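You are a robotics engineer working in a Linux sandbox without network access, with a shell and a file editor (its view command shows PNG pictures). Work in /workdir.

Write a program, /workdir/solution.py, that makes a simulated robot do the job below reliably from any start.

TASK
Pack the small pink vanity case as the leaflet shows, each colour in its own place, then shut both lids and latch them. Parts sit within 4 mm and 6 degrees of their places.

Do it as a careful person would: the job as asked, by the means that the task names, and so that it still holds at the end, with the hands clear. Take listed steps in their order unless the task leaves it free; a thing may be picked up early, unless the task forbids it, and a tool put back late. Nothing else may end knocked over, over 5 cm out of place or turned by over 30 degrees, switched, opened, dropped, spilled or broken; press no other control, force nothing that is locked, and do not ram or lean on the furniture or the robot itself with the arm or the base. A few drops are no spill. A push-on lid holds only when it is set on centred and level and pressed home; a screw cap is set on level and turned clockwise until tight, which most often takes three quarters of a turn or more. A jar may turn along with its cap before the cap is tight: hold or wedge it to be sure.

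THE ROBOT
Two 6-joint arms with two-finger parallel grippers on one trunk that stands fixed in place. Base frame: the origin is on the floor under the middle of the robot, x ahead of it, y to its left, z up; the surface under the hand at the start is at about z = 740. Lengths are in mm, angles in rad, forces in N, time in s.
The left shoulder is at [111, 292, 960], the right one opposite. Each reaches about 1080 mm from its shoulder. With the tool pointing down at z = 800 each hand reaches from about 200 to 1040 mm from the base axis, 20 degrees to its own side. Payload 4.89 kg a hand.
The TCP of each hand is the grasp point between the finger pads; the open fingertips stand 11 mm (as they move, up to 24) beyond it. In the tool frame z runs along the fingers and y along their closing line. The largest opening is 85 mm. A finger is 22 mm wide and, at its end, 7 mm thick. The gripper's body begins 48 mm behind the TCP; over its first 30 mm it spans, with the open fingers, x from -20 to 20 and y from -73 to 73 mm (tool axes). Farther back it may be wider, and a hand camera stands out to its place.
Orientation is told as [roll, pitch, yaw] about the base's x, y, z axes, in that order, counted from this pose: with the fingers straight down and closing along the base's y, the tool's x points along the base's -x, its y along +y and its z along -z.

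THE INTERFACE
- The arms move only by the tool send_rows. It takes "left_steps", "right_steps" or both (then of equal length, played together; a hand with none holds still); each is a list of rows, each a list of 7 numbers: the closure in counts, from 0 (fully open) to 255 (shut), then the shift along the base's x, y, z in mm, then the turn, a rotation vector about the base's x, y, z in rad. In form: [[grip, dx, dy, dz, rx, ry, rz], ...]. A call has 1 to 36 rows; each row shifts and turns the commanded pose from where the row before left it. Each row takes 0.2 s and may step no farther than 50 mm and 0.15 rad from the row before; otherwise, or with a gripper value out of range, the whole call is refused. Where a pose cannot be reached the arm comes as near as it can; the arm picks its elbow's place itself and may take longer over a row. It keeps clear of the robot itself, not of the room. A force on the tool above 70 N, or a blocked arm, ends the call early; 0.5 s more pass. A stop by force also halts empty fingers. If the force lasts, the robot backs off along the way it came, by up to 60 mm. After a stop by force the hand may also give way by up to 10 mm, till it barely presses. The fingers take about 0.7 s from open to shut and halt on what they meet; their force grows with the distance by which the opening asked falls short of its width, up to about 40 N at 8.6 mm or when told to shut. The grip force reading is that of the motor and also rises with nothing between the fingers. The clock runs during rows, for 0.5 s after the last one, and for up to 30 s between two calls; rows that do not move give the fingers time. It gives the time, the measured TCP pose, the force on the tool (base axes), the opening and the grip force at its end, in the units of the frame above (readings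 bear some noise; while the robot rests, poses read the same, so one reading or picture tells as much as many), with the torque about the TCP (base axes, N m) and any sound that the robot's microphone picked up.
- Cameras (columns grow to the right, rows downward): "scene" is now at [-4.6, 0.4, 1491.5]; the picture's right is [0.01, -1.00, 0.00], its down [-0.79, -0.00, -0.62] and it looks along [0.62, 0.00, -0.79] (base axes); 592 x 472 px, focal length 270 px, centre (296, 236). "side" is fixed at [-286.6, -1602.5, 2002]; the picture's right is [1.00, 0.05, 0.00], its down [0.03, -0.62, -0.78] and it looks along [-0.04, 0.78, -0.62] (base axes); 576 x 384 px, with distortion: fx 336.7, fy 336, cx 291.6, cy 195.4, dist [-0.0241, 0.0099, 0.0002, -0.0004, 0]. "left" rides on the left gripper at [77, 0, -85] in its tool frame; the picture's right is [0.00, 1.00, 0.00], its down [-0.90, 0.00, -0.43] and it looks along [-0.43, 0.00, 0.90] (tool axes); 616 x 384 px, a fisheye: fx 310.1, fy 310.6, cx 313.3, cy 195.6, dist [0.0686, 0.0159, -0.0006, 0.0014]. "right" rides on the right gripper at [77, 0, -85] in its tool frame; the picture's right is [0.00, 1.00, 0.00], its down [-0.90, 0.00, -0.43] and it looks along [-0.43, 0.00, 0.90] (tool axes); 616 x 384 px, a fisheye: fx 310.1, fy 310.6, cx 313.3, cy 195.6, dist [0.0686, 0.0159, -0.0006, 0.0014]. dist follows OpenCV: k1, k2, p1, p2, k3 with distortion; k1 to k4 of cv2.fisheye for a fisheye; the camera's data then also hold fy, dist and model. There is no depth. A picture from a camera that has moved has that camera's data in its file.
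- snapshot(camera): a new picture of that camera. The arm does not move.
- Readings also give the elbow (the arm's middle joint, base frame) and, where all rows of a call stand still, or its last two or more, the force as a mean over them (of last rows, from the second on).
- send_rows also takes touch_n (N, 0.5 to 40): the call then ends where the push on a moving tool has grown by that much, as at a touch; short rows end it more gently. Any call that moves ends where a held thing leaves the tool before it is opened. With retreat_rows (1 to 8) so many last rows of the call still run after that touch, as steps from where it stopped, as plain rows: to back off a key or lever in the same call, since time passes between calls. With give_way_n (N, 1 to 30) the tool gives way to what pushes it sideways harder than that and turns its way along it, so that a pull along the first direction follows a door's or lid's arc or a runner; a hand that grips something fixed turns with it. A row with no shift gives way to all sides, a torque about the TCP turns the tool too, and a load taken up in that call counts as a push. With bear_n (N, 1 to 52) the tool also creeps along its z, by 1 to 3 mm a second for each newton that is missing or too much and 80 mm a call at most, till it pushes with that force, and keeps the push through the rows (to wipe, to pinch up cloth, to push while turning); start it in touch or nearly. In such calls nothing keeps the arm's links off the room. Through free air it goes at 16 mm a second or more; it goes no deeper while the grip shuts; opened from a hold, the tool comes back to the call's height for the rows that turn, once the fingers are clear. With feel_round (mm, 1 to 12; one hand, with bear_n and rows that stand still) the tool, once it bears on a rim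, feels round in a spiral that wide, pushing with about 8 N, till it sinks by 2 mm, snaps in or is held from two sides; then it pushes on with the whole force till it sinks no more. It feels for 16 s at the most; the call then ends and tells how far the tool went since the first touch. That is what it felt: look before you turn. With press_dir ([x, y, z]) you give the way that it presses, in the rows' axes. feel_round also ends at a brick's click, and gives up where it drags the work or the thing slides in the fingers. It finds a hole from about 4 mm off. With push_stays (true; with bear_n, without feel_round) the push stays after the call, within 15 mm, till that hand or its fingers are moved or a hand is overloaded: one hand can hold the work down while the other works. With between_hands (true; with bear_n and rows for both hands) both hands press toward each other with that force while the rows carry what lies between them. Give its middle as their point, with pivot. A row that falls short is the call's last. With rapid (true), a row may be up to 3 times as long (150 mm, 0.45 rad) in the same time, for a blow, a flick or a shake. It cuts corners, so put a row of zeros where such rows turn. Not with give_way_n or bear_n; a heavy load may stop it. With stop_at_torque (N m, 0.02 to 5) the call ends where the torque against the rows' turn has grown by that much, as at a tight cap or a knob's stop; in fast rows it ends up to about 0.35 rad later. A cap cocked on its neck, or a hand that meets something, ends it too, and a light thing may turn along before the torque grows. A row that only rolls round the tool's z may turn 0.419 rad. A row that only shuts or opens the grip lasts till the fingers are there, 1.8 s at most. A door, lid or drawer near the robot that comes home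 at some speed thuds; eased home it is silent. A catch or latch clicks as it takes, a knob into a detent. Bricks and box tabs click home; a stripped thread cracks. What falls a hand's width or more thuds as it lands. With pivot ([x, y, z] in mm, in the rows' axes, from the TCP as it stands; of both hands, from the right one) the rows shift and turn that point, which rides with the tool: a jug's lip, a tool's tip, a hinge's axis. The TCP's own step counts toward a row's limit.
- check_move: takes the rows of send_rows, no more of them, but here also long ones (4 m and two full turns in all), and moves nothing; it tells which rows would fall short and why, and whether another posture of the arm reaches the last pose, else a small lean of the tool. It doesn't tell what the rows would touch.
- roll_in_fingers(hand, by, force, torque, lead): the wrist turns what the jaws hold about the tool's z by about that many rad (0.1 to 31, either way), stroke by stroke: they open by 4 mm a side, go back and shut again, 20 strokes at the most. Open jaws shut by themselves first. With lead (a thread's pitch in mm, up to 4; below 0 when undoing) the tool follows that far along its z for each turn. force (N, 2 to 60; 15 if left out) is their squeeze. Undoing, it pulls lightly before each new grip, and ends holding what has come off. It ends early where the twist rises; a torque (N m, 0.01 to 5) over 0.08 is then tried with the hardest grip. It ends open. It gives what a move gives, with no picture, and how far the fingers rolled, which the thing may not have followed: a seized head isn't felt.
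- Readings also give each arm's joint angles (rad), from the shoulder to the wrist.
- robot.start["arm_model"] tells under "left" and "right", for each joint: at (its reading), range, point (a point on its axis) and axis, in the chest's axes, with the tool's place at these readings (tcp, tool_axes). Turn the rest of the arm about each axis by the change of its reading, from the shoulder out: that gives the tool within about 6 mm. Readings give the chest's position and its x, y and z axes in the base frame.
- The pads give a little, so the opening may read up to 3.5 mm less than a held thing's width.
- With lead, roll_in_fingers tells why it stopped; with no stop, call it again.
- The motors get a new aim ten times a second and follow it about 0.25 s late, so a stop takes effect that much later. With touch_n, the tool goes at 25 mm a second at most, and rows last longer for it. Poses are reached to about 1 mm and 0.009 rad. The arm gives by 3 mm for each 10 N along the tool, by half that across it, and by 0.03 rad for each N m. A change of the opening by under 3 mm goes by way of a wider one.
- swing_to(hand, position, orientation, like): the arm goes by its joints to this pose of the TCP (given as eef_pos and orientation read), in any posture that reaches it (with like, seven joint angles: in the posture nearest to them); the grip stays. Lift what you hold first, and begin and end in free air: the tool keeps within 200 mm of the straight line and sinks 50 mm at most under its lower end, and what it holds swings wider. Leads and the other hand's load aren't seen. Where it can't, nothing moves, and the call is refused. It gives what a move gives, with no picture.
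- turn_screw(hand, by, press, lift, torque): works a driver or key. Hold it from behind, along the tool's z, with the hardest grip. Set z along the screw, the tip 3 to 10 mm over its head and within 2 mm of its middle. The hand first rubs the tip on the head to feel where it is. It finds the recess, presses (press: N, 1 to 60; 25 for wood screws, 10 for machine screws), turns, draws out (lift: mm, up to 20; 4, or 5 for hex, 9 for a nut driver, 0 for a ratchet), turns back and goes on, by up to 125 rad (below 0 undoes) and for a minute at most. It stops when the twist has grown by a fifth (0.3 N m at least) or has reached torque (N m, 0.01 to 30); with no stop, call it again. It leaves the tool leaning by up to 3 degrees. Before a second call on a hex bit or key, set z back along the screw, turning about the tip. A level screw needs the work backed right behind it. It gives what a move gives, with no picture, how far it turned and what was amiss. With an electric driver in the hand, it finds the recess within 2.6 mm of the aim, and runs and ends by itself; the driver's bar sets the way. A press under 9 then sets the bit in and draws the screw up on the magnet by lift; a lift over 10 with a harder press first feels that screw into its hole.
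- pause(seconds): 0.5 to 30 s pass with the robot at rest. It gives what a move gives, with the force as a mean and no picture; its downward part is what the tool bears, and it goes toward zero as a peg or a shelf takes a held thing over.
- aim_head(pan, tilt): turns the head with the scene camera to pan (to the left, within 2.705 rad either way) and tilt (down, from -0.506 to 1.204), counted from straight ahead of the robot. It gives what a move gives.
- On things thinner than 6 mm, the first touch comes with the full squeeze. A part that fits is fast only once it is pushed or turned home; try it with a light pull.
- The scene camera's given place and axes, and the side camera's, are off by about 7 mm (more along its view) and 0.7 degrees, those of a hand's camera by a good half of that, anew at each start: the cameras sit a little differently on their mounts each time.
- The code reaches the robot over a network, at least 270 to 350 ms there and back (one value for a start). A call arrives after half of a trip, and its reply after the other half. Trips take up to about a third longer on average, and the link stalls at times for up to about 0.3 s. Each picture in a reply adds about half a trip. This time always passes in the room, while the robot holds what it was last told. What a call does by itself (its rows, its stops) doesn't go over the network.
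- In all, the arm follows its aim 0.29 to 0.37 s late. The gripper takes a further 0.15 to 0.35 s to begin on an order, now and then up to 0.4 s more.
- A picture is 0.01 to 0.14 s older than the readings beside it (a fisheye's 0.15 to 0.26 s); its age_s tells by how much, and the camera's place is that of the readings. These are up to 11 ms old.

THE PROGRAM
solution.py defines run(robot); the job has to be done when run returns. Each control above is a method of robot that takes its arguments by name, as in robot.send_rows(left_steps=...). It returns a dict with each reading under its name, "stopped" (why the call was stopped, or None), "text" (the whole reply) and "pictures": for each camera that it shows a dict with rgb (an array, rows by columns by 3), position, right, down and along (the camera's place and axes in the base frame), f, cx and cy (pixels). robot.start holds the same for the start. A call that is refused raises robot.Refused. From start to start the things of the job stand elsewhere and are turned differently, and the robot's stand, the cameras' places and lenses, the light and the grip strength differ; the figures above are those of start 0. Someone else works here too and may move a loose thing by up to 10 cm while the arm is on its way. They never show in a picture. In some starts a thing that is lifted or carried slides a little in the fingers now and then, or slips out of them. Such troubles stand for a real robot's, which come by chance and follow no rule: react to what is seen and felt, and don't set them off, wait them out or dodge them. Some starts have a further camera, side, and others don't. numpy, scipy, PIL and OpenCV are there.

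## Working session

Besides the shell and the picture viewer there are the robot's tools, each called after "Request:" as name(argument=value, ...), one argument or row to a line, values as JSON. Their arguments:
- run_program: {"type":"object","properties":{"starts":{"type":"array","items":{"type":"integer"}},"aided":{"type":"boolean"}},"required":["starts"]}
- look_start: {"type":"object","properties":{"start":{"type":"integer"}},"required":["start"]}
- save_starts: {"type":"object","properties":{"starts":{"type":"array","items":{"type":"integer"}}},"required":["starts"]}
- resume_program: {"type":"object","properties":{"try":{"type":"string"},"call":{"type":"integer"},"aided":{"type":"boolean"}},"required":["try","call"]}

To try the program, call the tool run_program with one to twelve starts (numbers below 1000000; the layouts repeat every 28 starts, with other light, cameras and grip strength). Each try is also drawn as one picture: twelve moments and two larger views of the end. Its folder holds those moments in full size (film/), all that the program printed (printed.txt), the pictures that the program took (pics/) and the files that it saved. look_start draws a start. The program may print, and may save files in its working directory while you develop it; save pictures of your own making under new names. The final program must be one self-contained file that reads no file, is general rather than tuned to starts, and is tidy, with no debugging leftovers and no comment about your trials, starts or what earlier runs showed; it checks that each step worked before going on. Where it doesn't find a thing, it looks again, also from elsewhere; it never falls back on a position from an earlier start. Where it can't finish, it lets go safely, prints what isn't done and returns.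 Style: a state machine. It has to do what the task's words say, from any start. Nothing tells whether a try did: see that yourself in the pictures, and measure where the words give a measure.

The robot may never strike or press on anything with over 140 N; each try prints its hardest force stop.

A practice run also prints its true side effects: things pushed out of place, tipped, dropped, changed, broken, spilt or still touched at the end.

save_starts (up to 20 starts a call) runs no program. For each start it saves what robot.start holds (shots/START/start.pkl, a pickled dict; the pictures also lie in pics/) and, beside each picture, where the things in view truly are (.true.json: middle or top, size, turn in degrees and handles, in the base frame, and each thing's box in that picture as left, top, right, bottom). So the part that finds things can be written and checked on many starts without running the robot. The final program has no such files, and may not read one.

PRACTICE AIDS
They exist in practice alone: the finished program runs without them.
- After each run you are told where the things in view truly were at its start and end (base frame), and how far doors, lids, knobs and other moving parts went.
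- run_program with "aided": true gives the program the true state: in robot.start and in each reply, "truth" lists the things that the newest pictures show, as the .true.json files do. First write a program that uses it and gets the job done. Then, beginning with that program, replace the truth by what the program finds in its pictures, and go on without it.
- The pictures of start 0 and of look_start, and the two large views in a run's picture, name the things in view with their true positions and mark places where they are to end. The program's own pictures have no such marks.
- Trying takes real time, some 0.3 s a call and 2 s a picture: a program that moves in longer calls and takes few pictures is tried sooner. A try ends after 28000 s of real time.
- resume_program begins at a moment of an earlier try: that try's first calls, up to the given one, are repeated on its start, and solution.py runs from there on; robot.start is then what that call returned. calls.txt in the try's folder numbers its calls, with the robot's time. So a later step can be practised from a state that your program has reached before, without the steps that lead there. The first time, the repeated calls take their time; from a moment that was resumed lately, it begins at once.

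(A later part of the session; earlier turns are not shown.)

View /workdir/start0/pics/000_scene.png

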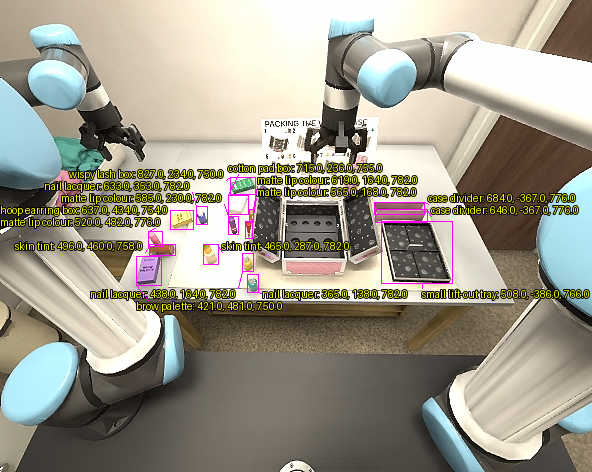

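```bash
cd /workdir && sed -n 560,1090p solution.py
```

```text
         + [Block((-125, 125), (89.5 * s, 95 * s), (MAT, RIM)) for s in (1, -1)]
         + [Block((111 * s, 120 * s), (-90, 90), (LEDGE - 5, LEDGE)) for s in (1, -1)])
PADDING = Block((-120, 120), (-90, 90), (MAT, FOAM))
LATCHES = {"back latch": 75, "front latch": -75}


def lid_frame(side, angle):
    """The hinge of the left (1) or right (-1) lid."""
    return Frame((0, 97 * side, RIM), turn(-side * angle * X))


def lid_solids(side, angle, hollow):
    """That lid, as one block or wall by wall; the right one with its open latches."""
    hinge, xs, ys, zs = lid_frame(side, angle), (-125, 125), (0, -97 * side), (0, 35)
    latches = [Block((x - 22, x + 22), (-228, -168), (812, 872), hinge @ lid_frame(side, OPEN).inverse())
               for x in LATCHES.values() if side < 0]
    walls = ([Block(xs, ys, (29, 35), hinge)] + [Block((119 * s, 125 * s), ys, zs, hinge) for s in (1, -1)]
             + [Block(xs, (y * side, (y - 7) * side), zs, hinge) for y in (0, -90)])
    return (walls if hollow else [Block(xs, ys, zs, hinge)]) + latches


def leaflet_solids(foot):
    sheet = Block((0, 6), (-215, 215), (0, 300), foot @ Frame(axes=turn(LEAFLET_LEAN * Y)))
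    return [sheet, Block((60, 200), (-215, 215), (0, 110), foot), Block((120, 200), (-215, 215), (0, 220), foot)]


def footprint(half, yaw):
    """A filter, in cells of the map, that answers to a patch with this rectangular outline."""
    cells = CELL * np.arange(-(max(half) // CELL) - 6, max(half) // CELL + 7)
    gap = Block((-half[0], half[0]), (-half[1], half[1]), (-99, 99), Frame.level(0, 0, 0, yaw)).distance(
        grid(cells, cells, [0])).reshape(len(cells), -1)
    return -gap * np.exp(-(gap / 6) ** 2)


def likely_spots(thing, views, area, blockers, heights, half):
    """Where the pictures agree on a patch of the thing's colour and this size: x, y and yaw, the likeliest first."""
    xs, ys = (np.arange(*limits, CELL) for limits in area)
    points = grid(xs, ys, heights)
    total, count = np.zeros(len(points)), np.zeros(len(points))
    for view in views:
        seen = view.sees(points, blockers)
        total += seen * np.nan_to_num(view.sample(view.standing_out(thing.telling[1]), points))
        count += seen
    agreed = ((total / (count + 0.5)) ** 2).reshape(len(xs), len(ys), -1).max(2)
    yaws = np.arange(45) * math.pi / 45
    if thing.kind == "tube":
        answers = np.array([cv2.GaussianBlur(agreed, (0, 0), 7 / CELL)])
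    else:
        answers = np.array([cv2.filter2D(agreed, -1, footprint(half, yaw)) for yaw in yaws])
    best = answers.max(0)
    tops = np.argwhere((best == cv2.dilate(best, np.ones((7, 7)))) & (best > 0.02))
    return [(xs[i], ys[j], yaws[answers[:, i, j].argmax()]) for i, j in sorted(tops, key=lambda top: -best[tuple(top)])]


def settle(thing, views, frames, blockers, reach):
    """The best fit of a resting thing that starts near one of these frames, with its score."""
    shifts = grid(span(-reach, reach, 4.5), span(-reach, reach, 4.5), [0])
    near = sorted((view for view in views if view.sees(frames[0].origin, blockers)),
                  key=lambda view: np.linalg.norm(view.camera.origin - frames[0].origin))[:3]
    starts = []
    for frame in frames:
        scores = thing.match(near, frame, blockers, shifts, 3.0)[0]
        starts.append((scores.max(), Frame(frame.origin + shifts[scores.argmax()], frame.axes)))
    fits = []
    for _, frame in starts[:1] + sorted(starts[1:], key=lambda start: -start[0])[:2]:
        standing = thing.kind == "tube" and frame.axes[2, 2] > 0.9
        doubt = (10, 10, 3) + ((0.005, 0.005, 1e-4) if standing else (0.06, 0.06, 0.3))
        frame = thing.refine(views, frame, blockers, doubt, reaches=(6, 4, 3, 2))
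        odds = 0.75 if thing.kind == "divider" and abs(frame.axes[2, 1]) > 0.08 else 1
        fits.append((odds * thing.match(views, frame, blockers)[0][0], frame))
    return max(fits, key=lambda fit: fit[0])


def patches(thing):
    """For each way in which the thing may rest: the heights and half size of the patch that tells it."""
    if thing.kind == "divider":
        return [([45], (89, 7)), ([5], (89, 30))]
    middle = thing.telling[0].corners()[:, 2].mean() + thing.half[2]
    return [([thing.half[0], middle] if thing.kind == "tube" else [middle], thing.half[:2])]


def lying(x, y, z, yaw, lean=QUARTER):
    """The frame of a tube on its side, with its top toward yaw."""
    return Frame((x, y, z), turn(yaw * Z) @ turn(lean * Y))


def resting_frames(thing, x, y, yaw, floor):
    """The frames in which the thing may rest with its telling patch here, the upright one first."""
    frames = [Frame.level(x, y, floor + thing.half[2], yaw)]
    if thing.kind == "tube":
        middle = thing.telling[0].corners().mean(0)
        for lean in (QUARTER,) if floor < MAT else (QUARTER, 1.05, 0.6):
            z = floor + thing.half[0] * math.sin(lean) + (thing.half[2] + middle[2]) * math.cos(lean)
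            frames += [lying(x, y, z, way, lean) @ Frame(-middle) for way in np.arange(20) * math.pi / 10]
    if thing.kind == "divider":
        frames += [Frame.level(x, y, floor + 2 + 28 * math.cos(lean), yaw) @ Frame(axes=turn(lean * X))
                   for lean in (QUARTER, *np.outer((1, -1), (0.3, 0.6, 0.9, 1.2)).flat)]
    return frames


def tumble(thing, views, frame, blockers):
    """The best fit, starting from frame, of a thing that may lie any way on whatever is under it. With its score."""
    ways = grid((0, -1, 1), (0, -1, 1), [0] if thing.kind == "tube" else (0, -1, 1)) * 16 / max(thing.half)
    for reach in (1, 1, 0.7, 0.5, 0.35, 0.25):
        shifts = reach * grid(*[span(-14, 14, 7)] * 3)
        frames = [frame @ Frame(axes=turn(reach * way)) for way in ways]
        scores = np.array([thing.match(views, frame, blockers, shifts, 1.5 + 2 * reach)[0] for frame in frames])
        best_frame, best_shift = np.unravel_index(scores.argmax(), scores.shape)
        frame = frames[best_frame].shifted(shifts[best_shift])
    frame = thing.refine(views, frame, blockers, (6, 6, 6, 0.2, 0.2, 0.2))
    return thing.match(views, frame, blockers)[0][0], frame


def locate(thing, views, area, blockers, taken, floor=(TABLE + MAT) / 2):
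    """Searches the area for the thing, away from the solids that are taken. Gives the best score and frame."""
    def spots():
        for heights, half in patches(thing):
            yield from [spot for spot in likely_spots(thing, views, area, blockers, floor + np.array(heights), half)
                        if all(solid.distance(np.r_[spot[:2], solid.frame.origin[2]]) > 2 for solid in taken)][:most]

    on_table, best = floor < MAT, (0.0, None)
    most, apart = 6 if on_table else 2, 12 if thing.kind == "divider" else 5
    for spot in spots():
        reach = 9 if thing.kind == "box" else 18
        score, frame = settle(thing, views, resting_frames(thing, *spot, floor), blockers, reach)
        starts = [frame, frame @ Frame(axes=turn(math.pi * Y))][:1 + (thing.kind == "tube" and frame.axes[2, 2] < 0.5)]
        fits = [(score, frame)] + [settle(thing, views, [start], blockers, 0) for start in starts[1:]]
        if not on_table:
            tumbled = (tumble(thing, views, start, blockers) for start in starts)
            fits += [(0.9 * score, frame) for score, frame in tumbled]
        for score, frame in fits:
            if score > best[0] and not any(solid.distance(frame.origin) < apart for solid in taken):
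                best = score, frame
        if best[0] > SURE[thing.kind]:
            break
    return best


# ======== Planning grasps ========

DOWN = np.diag([-1.0, 1.0, -1.0])
ROOMY, TIGHT = 12.0, 1.5
SPARE_SPOTS = np.r_[grid(span(-130, 150, 35), span(270, 410, 35), [MAT]),
                    grid(span(-100, 250, 35), span(490, 560, 35), [TABLE]), grid([250], span(350, 455, 35), [TABLE])]
ON_TABLE = Block((-150, 380), (-560, 560), (TABLE, RIM))
IN_CASE, UPRIGHT, ON_ITS_SIDE = range(3)
Grasp = collections.namedtuple("Grasp", "cost tool width opening away")


def tool_at(position, pitch=0.0, yaw=0.0):
    return Frame(position, turn(yaw * Z) @ turn(pitch * Y) @ DOWN)


def fingertip(opening):
    """How far the fingertips stand beyond the TCP."""
    return np.interp(opening, (18, 32, 45, 58.5, 72.6, 85), (24.1, 23.5, 21.8, 19.3, 15.5, 10.9))


def finger_solids(opening):
    """The two fingers from their tips to their links, in the tool's frame."""
    tip, w = fingertip(opening), opening / 2
    parts = [(11, w, w + 7, tip - 7, tip), (11, w, w + 13, tip - 43, tip - 8), (17, w, w + 30, tip - 58, tip - 43),
             (17, 30, 63 + 0.28 * w, -90, 0.24 * w - 45)]
    return [Block((-x, x), (s * y0, s * y1), (z0, z1)) for x, y0, y1, z0, z1 in parts for s in (1, -1)]


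@functools.cache
def gripper(opening):
    """Points on the gripper's surface in the tool's frame."""
    solids = finger_solids(opening) + [Block((-20, 20), (-40, 40), (-80, -48)), Rod((-200, -75), (38, 38)),
                                       Block((-55, -30), (-17, 17), (-120, -83)),
                                       Block((58, 104), (-24, 24), (-120, -78))]
    return np.concatenate([solid.surface(6 if i < 4 else 12) for i, solid in enumerate(solids)])


class Room:
    """The solids that a hand has to keep clear of, above a level floor."""

    def __init__(self, solids, floor):
        self.solids, self.floor = solids, floor
        corners = [solid.corners() for solid in solids]
        self.low, self.high = (np.array([end(c, 0) for c in corners]) for end in (np.min, np.max))

    def clearance(self, points, enough=ROOMY):
        least = enough
        near = ((points.max(0) > self.low - enough) & (points.min(0) < self.high + enough)).all(1)
        for i in np.flatnonzero(near):
            close = points[largest(np.maximum(self.low[i] - points, points - self.high[i])) < least]
            if len(close):
                least = min(least, self.solids[i].distance(close).min())
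        return least if points[:, 2].min() > self.floor + TIGHT else -1.0


def room_round(thing, solids):
    return Room(solids, thing.frame.out(thing.surface)[:, 2].min() - 0.5)


def swept(points, shifts):
    return (points + np.array(shifts)[:, None]).reshape(-1, 3)


def holds(thing):
    """The ways to hold the thing, the best first, each as its cost and the thing's frame in the tool's."""
    def hold(cost, tilt, point, beyond=0.0, width=thing.width):
        axes = turn(tilt * Y) @ DOWN
        return cost, Frame(np.array(point) + axes[:, 2] * (beyond - fingertip(width)), axes).inverse()

    tilts = np.radians([0, 12, -12, 24, -24, 36, -36])
    if thing.kind == "divider":
        by_edges = [(40 - x / 10, Frame((x, 0, fingertip(60) - 1), turn(QUARTER * X))) for x in (70, 55, 40)]
        return [hold(0, 0, (-14, 0, 8))] + by_edges
    if thing.kind == "tray":
        return [hold(12 * abs(tilt), tilt, (0, 0, -3 + 11 * abs(math.sin(tilt)))) for tilt in tilts]
    if thing.kind == "box":
        found = [hold(14 * abs(tilt) + abs(x) / 6, tilt, (x, 0, 0.5 + 6 * abs(math.sin(tilt))))
                 for tilt in tilts[:5] for x in (0, 20, -20)]
        return sorted(found, key=lambda hold: hold[0]) + [hold(25, 0, (0, 0, 3.5))]
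    found, cap = [], np.ptp(thing.body[-1].zs)
    for tilt in np.r_[tilts, np.radians([-45, -58, 58, 75, -75, 90, -90, 108, -108, 125, -125])]:
        sin, cos = abs(math.sin(tilt)), math.cos(tilt)
        beyond = np.clip((thing.half[0] - 2.5 - 11 * abs(cos)) / (sin + 1e-6), 0, 10)
        depth = min(20 + 11 * sin, cap - 1.5) - (beyond * cos + 11 * sin if cos > 0 else (11 - 13 * cos) / sin)
        found.append(hold(10 * abs(tilt), tilt, (0, 0, thing.half[2] - depth), beyond))
        if sin > 0.8:
            found.append(hold(35 - 10 * sin, tilt, (0, 0, -20), beyond, 2 * thing.half[1]))
            # With the very fingertips, for a tube that lies between walls.
            found += [hold(45 - 10 * sin, tilt, (0, 0, z), 2.5, 2 * thing.half[1] if z < 0 else thing.width)
                      for z in (28, -14, -28)]
    by_ends = [(70 - 3 * beyond, Frame((0, 0, fingertip(72) - beyond), turn(QUARTER * X))) for beyond in (6, 3, 0)]
    return sorted(found, key=lambda hold: hold[0]) + by_ends


def between_pads(held, seen):
    """The hold as seen, but for what the pads don't allow: it only slides along them and turns about their normal."""
    return Frame(seen.origin * (1, 0, 1), turn(rotation_between(held, seen)[1] * Y) @ held.axes)


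def fit_hold(thing, views, tool, held, blockers, trust):
    """How the thing sits in the fingers, in which it may have slid or turned. trust: the head start of held."""
    def agreement(frame, shifts, gap):
        return np.mean([np.sqrt(thing.match([view], frame, blockers, shifts, gap)[0]) for view in views], 0) ** 2

    def fit(angle, shifts, play):
        pad = (fingertip(thing.width) - 8) * Z
        frame = tool @ Frame(pad, turn(angle * Y)) @ held.shifted(-pad)
        scores = agreement(frame, shifts, 2.0)
        frame = frame.shifted(shifts[scores.argmax()])
        if play is None:
            return scores.max()
        frame = thing.refine(views, frame, blockers, (4, 1, 4, 1e-3, play, 1e-3), tool.axes, (4, 3, 2))
        return agreement(frame, np.zeros((1, 3)), 1.5)[0], between_pads(held, tool.inverse() @ frame)

    views = [view for view in views if thing.match([view], tool @ held, blockers)[1]]
    if not views:
        return held
    slides = grid(span(-9, 9, 3), [0], span(-9, 21, 3)) @ tool.axes.T
    angles = sorted(span(-0.7, 0.7, 0.07), key=lambda angle: -fit(angle, slides, None))
    score, kept = fit(0, np.zeros((1, 3)), 1e-3)
    if kept.is_near(held, 4, 1):
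        kept = kept.shifted((held.origin - kept.origin) / 2)
    slid = fit(0, slides if thing.kind == "tube" else swept(slides, np.outer((-21, 0, 21), tool.axes[:, 0])), 1e-3)
    turned = max((fit(angle, slides, 0.03) for angle in angles[:2]), key=lambda option: option[0])
    return max((score + trust, kept), (slid[0] + 0.7 * trust, slid[1]), turned, key=lambda option: option[0])[1]


def tool_frames(thing, frame, held):
    """The tool's frames that hold the thing at frame, or at a frame where it looks the same."""
    if thing.kind == "divider":
        tools = (frame @ Frame(axes=turn(math.pi * axis)) @ held.inverse() for axis in (0 * X, X, Y, Z))
        return [tool for tool in tools if tool.axes[2, 2] < -0.48]
    count = 24 if thing.kind == "tube" else 2
    if thing.kind == "tube" and frame.axes[2, 2] < 0.7:
        rolled = (frame @ held.inverse()).axes[:, int(abs(held.axes[1, 2]) < 0.7)]
        across = np.cross(Z, frame.axes[:, 2])
        frame, count = frame @ Frame.level(0, 0, 0, math.atan2(np.cross(rolled, across) @ frame.axes[:, 2],
                                                               rolled @ across)), 2
    tools = (frame @ Frame.level(0, 0, 0, 2 * math.pi * i / count) @ held.inverse() for i in range(count))
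    return [tool for tool in tools if tool.axes[2, 2] < -0.48 and abs(tool.axes[2, 1]) < 0.3]


def hover(tool):
    """The two frames from which the tool goes down to a grasp: above the things, then back along the fingers."""
    back = tool.shifted(-55 * tool.axes[:, 2])
    return back.shifted(Z * max(0, 850 - back.out(gripper(40))[:, 2].min())), back


def way_in(hand, tool, opening, room):
    """The clearance with which the hand comes down to this frame; below 0 where it can't."""
    above, back = hover(tool)
    if not (hand.reaches(tool) and hand.reaches(above)):
        return -1.0
    way = [part * (back.origin - tool.origin) for part in (0, 0.3, 0.6, 1)]
    way += [above.origin - tool.origin + height * Z for height in (0, 30, 70)]
    return min(room.clearance(swept(tool.out(gripper(opening)), way)), hand.elbow_room(tool, room))


def plan_grasp(hand, thing, frame, held, room):
    """The best way to take the thing so from that frame, with the first shift away after it."""
    options, width = [], thing.width_in(held)
    for tool in tool_frames(thing, frame, held):
        for opening, cost in ((min(width + 20, 85), 0), (width + 10, 3), (width + 6, 12)):
            clear = way_in(hand, tool, opening, room)
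            if clear > TIGHT and room.clearance(tool.out(gripper(width)) + 3 * Z) > 0:
                options.append((cost + 2 * (ROOMY - clear) + hand.awkwardness(tool), tool, opening))
            if clear > ROOMY - 1.5 or clear < -7:
                break
    load = frame.out(thing.surface)
    for cost, tool, opening in sorted(options, key=lambda option: option[0])[:6]:
        touched = [solid for solid in room.solids if solid.distance(load).min() < TIGHT]
        others = Room([solid for solid in room.solids if solid not in touched], room.floor)
        parts = (tool.out(gripper(width)), room), (load, others)
        shifts = [-55 * tool.axes[:, 2]] + [14 * Z + far * way for far in (35, 80) for way in circle(8)]
        shifts = [15 * Z] + [shift for shift in shifts if hand.reaches(tool.shifted(shift))
                             and all(solid.distance(load + 0.1 * shift).min() > TIGHT for solid in touched)]
        clears = []
        for shift in shifts:
            way = [3 * Z + part * shift for part in (0.3, 0.6, 1)] + [shift + rise * Z for rise in span(15, 150, 15)]
            clears.append(min(among.clearance(swept(points, way), 7) for points, among in parts))
            if clears[-1] == 7:
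                break
        if max(clears) > TIGHT:
            return Grasp(cost + 7 - max(clears), tool, width, opening, shifts[np.argmax(clears)])
    return None


def plan_release(hand, thing, held, goals, room):
    """The best way to set the thing down at one of these frames: its cost and the tool's frame."""
    options, points = [], gripper(thing.width_in(held) + thing.slack)
    for tool in (tool for goal in goals for tool in tool_frames(thing, goal, held)):
        if hand.reaches(tool) and hand.reaches(tool.shifted(100 * Z)):
            way = swept(tool.out(points), [height * Z for height in (0, 20, 45, 80)])
            clear = min(room.clearance(way), hand.elbow_room(tool, room))
            if clear > 0.3:
                options.append((12 / (1 + clear / 2) + abs(tool.axes[0, 1]) + hand.awkwardness(tool), tool))
    return min(options, key=lambda option: option[0], default=None)


def spare_places(hand, thing, room, upright):
    """Frames on free parts of the table at which the thing may be set down, and from which it is taken easily."""
    free = np.array([room.clearance(spot[None] + 12 * Z, 110) for spot in SPARE_SPOTS])
    order = np.argsort(-free + 0.05 * np.linalg.norm(SPARE_SPOTS[:, :2] - (0, 340), axis=1))
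    usual = [held for _, held in (holds(thing)[:1] if upright else holds(thing)[5:9])]

    def easy(spot):
        tools = (tool for held in usual for tool in tool_frames(thing, spot, held))
        return any(way_in(hand, tool, thing.width + 20, room) > 8 for tool in tools)

    frames = []
    for x, y, z in SPARE_SPOTS[order[free[order] > max(thing.half[:2]) + 20]][:40]:
        if upright:
            yaws = [0] if thing.kind == "tube" else np.arange(4) * math.pi / 4
            spots = [Frame.level(x, y, z + thing.half[2], yaw) for yaw in yaws]
        else:
            spots = [lying(x, y, z + thing.half[0], yaw) for yaw in np.arange(8) * math.pi / 4]
        frames += [spot for spot in spots if room.clearance(spot.out(thing.surface) + 3 * Z) == ROOMY and easy(spot)]
        if len(frames) > (3 if upright and thing.kind == "tube" else 16):
            break
    return frames


def goals_for(hand, thing, room, stage):
    if stage == IN_CASE:
        return [thing.place]
    if thing.kind == "tube" or (thing.kind == "box" and stage == UPRIGHT):
        return spare_places(hand, thing, room, stage == UPRIGHT)
    return []


def plan_set_down(hand, thing, held, room, stage, goals):
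    if stage == IN_CASE and held.axes[2, 2] > -0.75:
        return None
    return plan_release(hand, thing, held, goals, room)


def plan_pick(hand, thing, solids, first_stage=IN_CASE):
    """The grasp that best brings the thing nearer to its place: into the case, or first to a spare place."""
    here, there = room_round(thing, solids), Room(solids, TABLE)
    ways, best = holds(thing), None
    grasp_for = functools.cache(lambda i: plan_grasp(hand, thing, thing.frame, ways[i][1], here))
    goals = functools.cache(lambda stage: goals_for(hand, thing, there, stage))
    for stage, detour in list(enumerate((0, 14, 50)))[first_stage:]:
        for i, (cost, held) in enumerate(ways):
            if best and detour + cost + 2 >= best.cost:
                break
            grasp = grasp_for(i)
            held = ways[0][1] if thing.kind == "divider" else held
            release = grasp and plan_set_down(hand, thing, held, there, stage, goals(stage))
            if release and not (best and detour + cost + grasp.cost + release[0] >= best.cost):
                best = grasp._replace(cost=detour + cost + grasp.cost + release[0])
    return best


def pushers(hand, thing, way, solids):
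    """The tool's frames from which its shut fingertips push the thing that way: behind it, or inside the tray."""
    room, inside, across = room_round(thing, solids + thing.solids()), thing.kind == "tray", np.cross(Z, way)
    origin = thing.frame.origin + 25 * inside * across
    load = thing.frame.out(thing.surface) - origin
    met = load[(thing.surface[:, 2] > -5) & (load @ way > 50)] if inside else load
    rear = (met[abs(met @ across) < 14] @ way).min()
    found = []
    for pitch, yaw in grid((0, 0.35, -0.35, 0.7, -0.7), np.arange(8) * math.pi / 4):
        tool = tool_at(origin, pitch, yaw + math.atan2(way[1], way[0]))
        tool = tool.shifted(-fingertip(0) * tool.axes[:, 2])
        tool = tool.shifted(Z * (max(room.floor, MAT) + 5 + 5 * inside - tool.out(gripper(0))[:, 2].min()))
        points = tool.out(gripper(0)) - origin
        tool = tool.shifted((rear - 8 - (points[points[:, 2] < load[:, 2].max() + 5] @ way).max()) * way)
        if way_in(hand, tool, 0, room) > 4:
            found.append(tool)
    return found


def plan_shove(hand, thing, solids):
    """A push that brings a low thing to where it can be taken: the tool's first and last frame."""
    room, load = room_round(thing, solids), thing.frame.out(thing.surface)
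    ways = circle(16) @ turn(math.atan2(thing.frame.axes[1, 1], thing.frame.axes[0, 1]) * Z).T
    ways = np.r_[ways[::4], ways[2::4], ways[1::2]]
    pushers_for = functools.cache(lambda i: pushers(hand, thing, ways[i], solids))
    for far in (50, 85, 130, 180):
        for i, way in enumerate(ways):
            there, slide = thing.frame.shifted(far * way), np.outer(span(10, far + 8, 15), way)
            if ON_TABLE.distance(there.origin) > 0 or room.clearance(swept(load + 3 * Z, slide[:-1])) < 4:
                continue
            pushes = ((first, first.shifted(slide[-1])) for first in pushers_for(i))
            push = next(((first, last) for first, last in pushes if way_in(hand, last, 0, room) > 4
                         and room.clearance(swept(first.out(gripper(0)), slide)) > 4), None)
            if push and any(plan_grasp(hand, thing, there, held, room) for _, held in holds(thing)[:14:2]):
                return push
    return None


# ======== The hands ========

CAMERA_TILT = math.atan2(0.4318, 0.902)
CAMERA = Frame((77, 0, -85), turn(-CAMERA_TILT * Y) @ turn(QUARTER * Z))


def camera_at(x, y, z, slant, yaw):
    """The tool's frame that puts its camera there, looking toward yaw at this slant from straight down."""
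    tool = tool_at((x, y, z), CAMERA_TILT - slant, yaw)
    return tool.shifted(-tool.axes @ CAMERA.origin)


class Hand:
    """One arm with its gripper and camera. The frames that it takes and gives are in the case's frame."""

    def __init__(self, robot, side):
        self.robot, self.side, self.outward = robot, side, 1 if side == "left" else -1
        self.case, self.mount, self.gain = Frame(), np.zeros(6), None
        self.reply, self.closure, self.load = robot.start, 0, np.zeros((0, 3))
        self.aim, self.barred = self.tool, []

    @property
    def tool(self):
        angles = Rotation.from_euler("xyz", self.reply[self.side + "_orientation"])
        return self.case.inverse() @ Frame(self.reply[self.side + "_eef_pos"], angles.as_matrix() @ DOWN)

    @property
    def opening(self):
        return self.reply[self.side + "_opening"]

    @property
    def force(self):
        return self.reply[self.side + "_ft_force"] @ self.case.axes

    def set_case(self, case):
        self.aim, self.case = case.inverse() @ self.case @ self.aim, case

    def wrist(self, tool):
        """The arm's heading, and the wrist's three joints from the hand back, in the base frame."""
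        tool = self.case @ tool
        middle = tool.out(-242 * Z)
        x, y = middle[:2] - (60, 420 * self.outward)
        heading = math.atan2(y, x) + self.outward * math.asin(134 / max(math.hypot(x, y), 135))
        left = np.array([-math.sin(heading), math.cos(heading), 0])
        behind = middle - 100 * unit(np.cross(tool.axes[:, 2], left))
        return heading, np.array([middle, behind, behind + 134 * self.outward * left])

    def twist(self, tool):
        """How far the last joint is from the middle of its range."""
        return wrap(Frame(axes=(self.case @ tool).axes @ DOWN).yaw - self.wrist(tool)[0])

    def stretch(self, tool):
        return np.linalg.norm(self.wrist(tool)[1][2] - (60, 420 * self.outward, 960))

    def reaches(self, tool):
        return (165 < self.stretch(tool) < 805 and abs(self.twist(tool)) < 2.85
                and not any(tool.is_near(other, 30, 0.2) for other in self.barred))

    def elbow_room(self, tool, room):
        return room.clearance(self.case.into(self.wrist(tool)[1]), 70 + ROOMY) - 70

    def awkwardness(self, tool):
        return 0.5 * abs(self.twist(tool)) + max(0, 230 - self.stretch(tool)) / 5

    def track(self, path, step, ease=((), ()), begin=None):
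        """Frames in the base frame along the path from the present aim, about a step apart."""
        def pose(tool):
            roll, pitch, _ = Rotation.from_matrix((self.case @ tool).axes @ DOWN).as_euler("xyz")
            return [*self.case.out(tool.origin), roll, pitch, self.wrist(tool)[0] + self.twist(tool)]

        poses = np.array([pose(tool) for tool in (begin or self.aim, *path)])
        legs = np.linalg.norm(np.diff(poses, axis=0).reshape(-1, 2, 3), axis=2) / (step, min(step / 100, 0.125))
        marks = np.cumsum([0, *legs.max(1) + 1e-6])
        parts = [*ease[0], *[1] * max(0, math.ceil(marks[-1] - sum(ease[0] + ease[1]))), *ease[1]]
        along = np.cumsum([0, *parts]) / sum(parts) * marks[-1]
        return [Frame(p[:3], Rotation.from_euler("xyz", p[3:]).as_matrix() @ DOWN)
                for p in np.stack([np.interp(along, marks, column) for column in poses.T], 1)]

    def steps(self, frames):
        """The rows that lead from each of these frames to the next. The robot counts shifts in tenths of a mm."""
        return [[self.closure, *(b.origin.round(1) - a.origin.round(1)).tolist(), *rotation_between(a, b).tolist()]
                for a, b in zip(frames, frames[1:])]

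    def send(self, rows, **options):
        """Plays the rows. Tells whether they were cut short."""
        for first in range(0, len(rows), 36):
            self.reply = self.robot.send_rows(**{self.side + "_steps": rows[first:first + 36]}, **options)
            if self.reply["stopped"] or "out of reach" in self.reply["text"]:
                break
        else:
            if self.tool.is_near(self.aim, 15, 0.1):
                return False
        self.aim = self.tool
        return True

    def move(self, *path, step=45.0, **options):
        """Goes along the path by so many mm a row. Tells whether it was stopped."""
        rows = self.steps(self.track(path, step, ((0.5,), (0.6, 0.3, 0.1)) if step > 5 else ((), ())))
        self.aim = path[-1]
        return self.send(rows, **options)
```

```bash
cd /workdir && sed -n 1090,1420p solution.py
```

```text
    def follows(self, path):
        """Whether the arm can follow this path."""
        frames = self.track(path, 25)
        rows = self.steps(frames[:-1:len(frames) // 36 + 1] + frames[-1:])
        return "fall short" not in self.robot.check_move(**{self.side + "_steps": rows})["text"]

    def can_go(self, *path):
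        """The same, and if it can't, the path's end is barred."""
        if self.follows(path):
            return True
        self.barred.append(path[-1])
        return False

    def lifted(self, tool, height):
        """That frame, raised till neither the gripper nor its load is below this height."""
        return tool.shifted(Z * max(0, height - tool.out(np.r_[gripper(40), self.load])[:, 2].min()))

    def route(self, goal, room, heights, least_x):
        """A path to the goal over whatever lies between, as low as is safe, and this far ahead of the robot."""
        def clearance(tool):
            return min(room.clearance(tool.out(points), 25), self.elbow_room(tool, room) + 25 - ROOMY,
                       self.stretch(tool) - 150)

        points, start = np.r_[gripper(85)[::3], self.load], self.lifted(self.aim, room.floor + 8)
        needed = np.clip(min(clearance(start), clearance(goal)) - 3, 1, 19)
        for height in heights:
            ends = [tool.shifted(Z * max(0, height - tool.origin[2])) for tool in (start, goal)]
            ahead = [tool.shifted(X * max(0, least_x - self.case.out(tool.origin)[0])) for tool in ends]
            path = [ends[0], *ahead, ends[1], goal]
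            if all(clearance(self.case.inverse() @ tool) >= needed for tool in self.track(path, 20, begin=start)):
                break
        return path

    def travel(self, goal, room):
        """Goes to the goal, by a detour where the arm would meet the body. Tells whether it failed to get there."""
        for heights in ((0, 920, 960, 1000, 1040, 1080, 1120), (1060, 1120)):
            routes = (self.route(goal, room, heights, least_x) for least_x in (0, 450, 580))
            path = next(filter(self.follows, routes), None)
            if not self.move(*(path or self.route(goal, room, heights, 0))):
                return False
            if len(self.load):
                break
        if not path:
            self.barred.append(goal)
        return True

    def trim(self, goal, point):
        """Corrects the aim till this point of the tool's frame stands where goal has it."""
        for _ in range(2):
            miss = goal.out(point) - self.tool.out(point)
            if np.linalg.norm(miss[:2]) < 0.6 or self.move(self.aim.shifted(0.7 * miss), step=0.6):
                break

    def ease_off(self):
        """Steps aside from whatever pushes the tool sideways."""
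        for _ in range(3):
            push = self.force * (1, 1, 0)
            if np.linalg.norm(push) < 2.5 or self.move(self.aim.shifted(0.15 * push + 0.3 * unit(push)), step=0.6):
                break

    def holds(self, width):
        """Whether the fingers squeeze something of that width."""
        if self.reply[self.side + "_finger_force"] < 10:
            self.grip()
        return max(1.0, width - 4.5) < self.opening < width + 3

    def grip(self, opening=0.0, wait=True):
        self.closure = int(np.clip(round(3 * (85 - opening)), 0, 255))
        return wait and self.send([[self.closure] + [0.0] * 6])

    def picture(self):
        return self.robot.snapshot(camera=self.side)["pictures"][self.side]

    def fingers(self):
        return [solid.moved(self.tool) for solid in finger_solids(self.opening)]

    def look(self, lenient=True):
        return ColourView(self.picture(), self.mount, self.case, self.gain, self.fingers(), lenient)


# ======== The job ========

# Camera poses (x, y, z, slant, yaw) for the left hand. The right hand takes their mirror images.
CASE_VIEWS = [(70, 100, 1050, 0.44, -1.9), (-70, 100, 1050, 0.44, -1.2), (-50, 0, 1080, 0.25, 0)]
LID_VIEWS = [(-70, 130, 1060, 0.3, 0), (30, 170, 1060, 0.2, -1.8)]
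FOAM_VIEWS = CASE_VIEWS[:2] + [(-15, 0, 975, 0.15, 0), (-45, -80, 1070, 0.05, 0), (-45, 190, 1070, 0.05, 0),
                               (0, -30, 1080, 0.2, QUARTER)]
TABLE_VIEWS = {
    "left": [(150, 150, 1100, 0.35, 1.2), (-20, 200, 1110, 0.35, QUARTER), (-220, 60, 1090, 0.3, 0.6),
             (-220, 340, 1090, 0.4, 0), (50, 330, 1110, 0.35, 0), (130, 480, 1100, 0.3, -0.7),
             (-60, 500, 1090, 0.4, -QUARTER)],
    "right": [(50, 420, 1090, 0.3, -QUARTER), (30, 460, 1080, 0.4, -0.9), (-170, 350, 1100, 0.4, 0)]}
OTHER_VIEWS = [(40, 230, 1060, 0.4, 2.2), (-150, 200, 1050, 0.45, 0.3), (-40, 420, 1040, 0.5, 0.8),
               (150, 400, 1040, 0.4, -0.2), (100, 520, 1040, 0.5, -2.0)]
WATCH_VIEW = (-150, 400, 1090, 1.05, -1.2)
AREAS = {"left": ((-290, 420), (-130, 680)), "right": ((-290, 300), (-600, -110))}
INSIDE = ((-124, 128), (-176, 180))
TRAVEL_FLOOR = 830.0
ENTRY = {"divider": 70.0, "tube": 20.0, "tray": 20.0, "box": 26.0}
TOUCH = {"divider": 7.0, "tube": 6.0, "tray": 4.0, "box": 5.0}
OFFSETS = {"divider": np.outer((0, 0, 0, 0.8, -0.8, 0, 0, 1.5, -1.5, 0), X),
           "tube": np.r_[np.zeros((2, 3)), 1.3 * circle(6), 2.8 * circle(8)],
           "tray": np.r_[np.zeros((2, 3)), 1.5 * circle(6)], "box": np.zeros((4, 3))}
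ASKEW = -0.3
HAND_OVER = (10, 0, 1030)
LAYER = {"divider": 0, "tube": 0, "tray": 1, "box": 2}
LIDS = {"left lid": 1, "right lid": -1}
LATCHED = 915.0


def over_case(thing):
    """Whether the thing is in or on the case or one of its lids."""
    return thing.frame and (BODY.distance(thing.frame.origin) < 5 or thing.frame.origin[2] > RIM - 20)


def lid_pusher(side, angle, height=34.0):
    """The tool's frame with its shut fingertips on the lid's outer face, near the free edge."""
    lid = lid_frame(side, angle)
    tool = tool_at((0, 0, 0), -np.clip(angle - 1.3, 0, 1), -side * QUARTER)
    height += 11 * abs(lid.axes[:, 2] @ tool.axes[:, 0])
    return tool.shifted(lid.out((0, -84 * side, height)) - fingertip(0) * tool.axes[:, 2])


def lid_opener(side, angle):
    """The tool's frame with the side of its shut fingers on the rim of the lid's free edge."""
    edge = lid_frame(side, angle).out((0, -92 * side, 0))
    return tool_at(edge + (0, -11 * side, fingertip(0) - 12), 0, -side * QUARTER)


class Packer:
    """The state machine. Each state is a method that returns the next state, or None at the end."""

    def __init__(self, robot):
        self.robot = robot
        self.left, self.right = Hand(robot, "left"), Hand(robot, "right")
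        self.hand = self.left
        self.things = packing_list()
        self.leaflet, self.lid_angles = None, {1: OPEN, -1: OPEN}
        self.to_close = [*LIDS, *LATCHES]
        self.thing = self.grasp = self.held = self.goal = self.target = self.doubted = None
        self.inspected = False
        self.tries = collections.Counter()

    def run(self):
        state = self.find_case
        while state:
            try:
                state = state()
            except self.robot.Refused as refusal:
                print("The robot refused a move:", refusal)
                state = self.give_up if self.may_try("give up", 1) else None
        undone = [thing.name for thing in self.things if not thing.packed] + self.to_close
        print("Not done: " + ", ".join(undone) if undone else "The case is packed, shut and latched.")

    # ---- what the states share

    def may_try(self, what, most):
        self.tries[what] += 1
        return self.tries[what] <= most

    def due(self):
        """What is left to pack in the leaflet's present step."""
        waiting = [thing for thing in self.things if not thing.packed]
        return [thing for thing in waiting if thing.step == waiting[0].step]

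    def loose(self):
        """What the working hand has still to pack."""
        return [thing for thing in self.things if not thing.packed and self.hand_for(thing) is self.hand]

    def hand_for(self, thing):
        return self.right if thing.kind in ("divider", "tray") else self.left

    def screens(self, hollow=False):
        """The leaflet and the lids."""
        lids = [solid for side, angle in self.lid_angles.items() for solid in lid_solids(side, angle, hollow)]
        return lids + (leaflet_solids(self.leaflet) if self.leaflet else [])

    def lid_raised(self):
        return self.lid_angles[self.hand.outward] == RAISED

    def under_lid(self, thing):
        x, y, _ = thing.frame.origin if thing.frame and not over_case(thing) else (0, 0, 0)
        return abs(x) < 150 and 95 < y * self.hand.outward < 225

    def solids(self, *without):
        things = [thing for thing in self.things if thing.frame and thing not in without]
        screens = self.screens(hollow=any(not thing.frame or over_case(thing) for thing in without))
        return [*SHELL, PADDING] + screens + [solid for thing in things for solid in thing.solids()]

    def blockers(self, *without):
        return [solid for solid in self.solids(*without) if isinstance(solid, Block)]

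    def travel(self, goal):
        carried = [self.thing] if self.held else []
        return self.hand.travel(goal, Room(self.solids(*carried), TRAVEL_FLOOR))

    def aim_camera(self, view):
        x, y, z, slant, yaw = view
        self.hand.grip(85, wait=False)
        self.travel(camera_at(x, y * self.hand.outward, z, slant, yaw * self.hand.outward))

    def look_from(self, poses, lenient):
        views = []
        for pose in poses:
            self.aim_camera(pose)
            views.append(self.hand.look(lenient))
        return views

    def watcher(self):
        return self.left if self.hand is self.right else self.right

    def work_with(self, hand):
        """Sends the other hand aside, to where its camera watches the case."""
        if hand is not self.hand:
            self.aim_camera(WATCH_VIEW)
            self.hand = hand

    def survey(self, poses):
        """Looks over the working hand's side of the table, and finds again what is not where it was."""
        views, blockers = self.look_from(poses, lenient=False), [BODY] + self.screens()
        loose = [thing for thing in self.loose() if not over_case(thing)]
        for thing in loose:
            if thing.frame and thing.match(views, thing.frame, blockers)[0][0] < 0.7 * thing.score:
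                thing.frame = None
        for thing in sorted(loose, key=lambda thing: (thing.telling[1] in ("gold", "white"), thing.kind == "tube")):
            if not thing.frame:
                thing.score, frame = locate(thing, views, AREAS[self.hand.side], blockers, [BODY] + self.solids())
                thing.frame = frame if thing.score > 0.24 else None

    def search_case(self, thing):
        """Looks for the thing in and on the case and its lids."""
        views, blockers = self.look_from(LID_VIEWS + CASE_VIEWS, lenient=True), self.blockers(thing)
        taken = [solid for other in self.things if other.packed and other.kind != "tray" for solid in other.solids()]
        floors = (LEDGE + 2, LEDGE + 27) if LAYER[thing.kind] else (FOAM, FOAM + 25, LEDGE)
        fits = (locate(thing, views, INSIDE, blockers, taken, floor) for floor in floors)
        score, frame = max(fits, key=lambda fit: fit[0])
        if score > FAIR * SURE[thing.kind]:
            thing.packed = thing.same_place(thing.place, frame) and self.sits(thing, views)[0]
            thing.score, thing.frame = score, thing.place if thing.packed else frame

    def plan_pick(self, thing, *without):
        return plan_pick(self.hand, thing, self.solids(thing, *without), UPRIGHT if self.lid_raised() else IN_CASE)

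    def holding(self):
        return self.hand.holds(self.grasp.width)

    def hold(self, held):
        """Notes the thing's frame in the tool's, or with None that the fingers are empty."""
        self.held = held
        self.hand.load = held.out(self.thing.surface) if held else np.zeros((0, 3))

    # ---- getting to know the scene

    def find_case(self):
        for hand in (self.left, self.right):
            hand.move(hand.aim.shifted(40 * Z), tool_at((520, 560 * hand.outward, 1100)))
        for head in (None, (0.0, 0.9), (0.25, 0.8), (-0.3, 0.8), (0.0, 1.1)):
            if head:
                self.robot.aim_head(pan=head[0], tilt=head[1])
            case = find_case(View(self.robot.snapshot(camera="scene")["pictures"]["scene"]))
            if case:
                for hand in (self.left, self.right):
                    hand.set_case(case)
                return self.calibrate
        print("The case was not found.")
        return None

    def calibrate(self):
        hand, views = self.hand, []
        for x, y, z, slant, yaw in FOAM_VIEWS:
            self.aim_camera((x, y, z, slant, yaw + 0.15 * self.tries[hand]))
            views.append(View(hand.picture()))
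        fit = calibrate(views, hand.case)
        self.leaflet = self.leaflet or fit and find_leaflet(views, fit[0])
        if not (fit and self.leaflet):
            return self.calibrate if self.may_try(hand, 2) else self.give_up
        hand.set_case(fit[0])
        hand.mount, hand.gain = fit[1], foam_gain(views, fit[0])
        self.survey(TABLE_VIEWS[hand.side])
        if not all(thing.frame for thing in self.loose()):
            self.survey(OTHER_VIEWS)
        if hand is self.right:
            return self.choose
        self.work_with(self.right)
        return self.calibrate

    # ---- packing

    def choose(self):
        """Picks the easiest thing of the present step; before the others, one that lies astray in the case."""
        due = self.due()
        if self.lid_raised() and not self.under_lid(self.thing):
            return self.swing_lid
        if not self.inspected and (not due or due[0].kind == "tray"):
            return self.inspect
        if not due:
            return self.shut_lid
        self.work_with(self.hand_for(due[0]))
        found = [thing for thing in due if over_case(thing)] or [thing for thing in due if thing.frame]
        lost = [thing for thing in due if not (thing.frame or self.tries[thing, "missing"])]
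        self.thing = (lost or found or due)[0]
        if not self.thing.frame:
            return self.search
        plans = [(self.plan_pick(thing), thing) for thing in found]
        if not any(grasp for grasp, _ in plans):
            return self.make_room
        self.grasp, self.thing = min((plan for plan in plans if plan[0]), key=lambda plan: plan[0].cost)
        return self.approach

    def search(self):
        """Looks for a missing thing on the table, in the case, on the table from elsewhere, and under the lid."""
        thing = self.thing
        if not self.may_try((thing, "search"), 12):
            return self.give_up
        thing.frame = None
        self.work_with(self.hand_for(thing))
        self.survey(TABLE_VIEWS[self.hand.side])
        if thing.score < FAIR * SURE[thing.kind] and not self.lid_raised():
            self.search_case(thing)
        if not thing.frame:
            self.survey(OTHER_VIEWS)
        if thing.frame or self.lid_raised():
            return self.choose
        if not self.may_try((thing, "missing"), 3):
            return self.give_up
        return self.swing_lid if self.tries[thing, "missing"] == 2 else self.choose

    def make_room(self):
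        """Where the fingers can't get at a thing: sets a neighbour aside, shoves the thing, or raises the lid."""
        hand, thing = self.hand, self.thing
```

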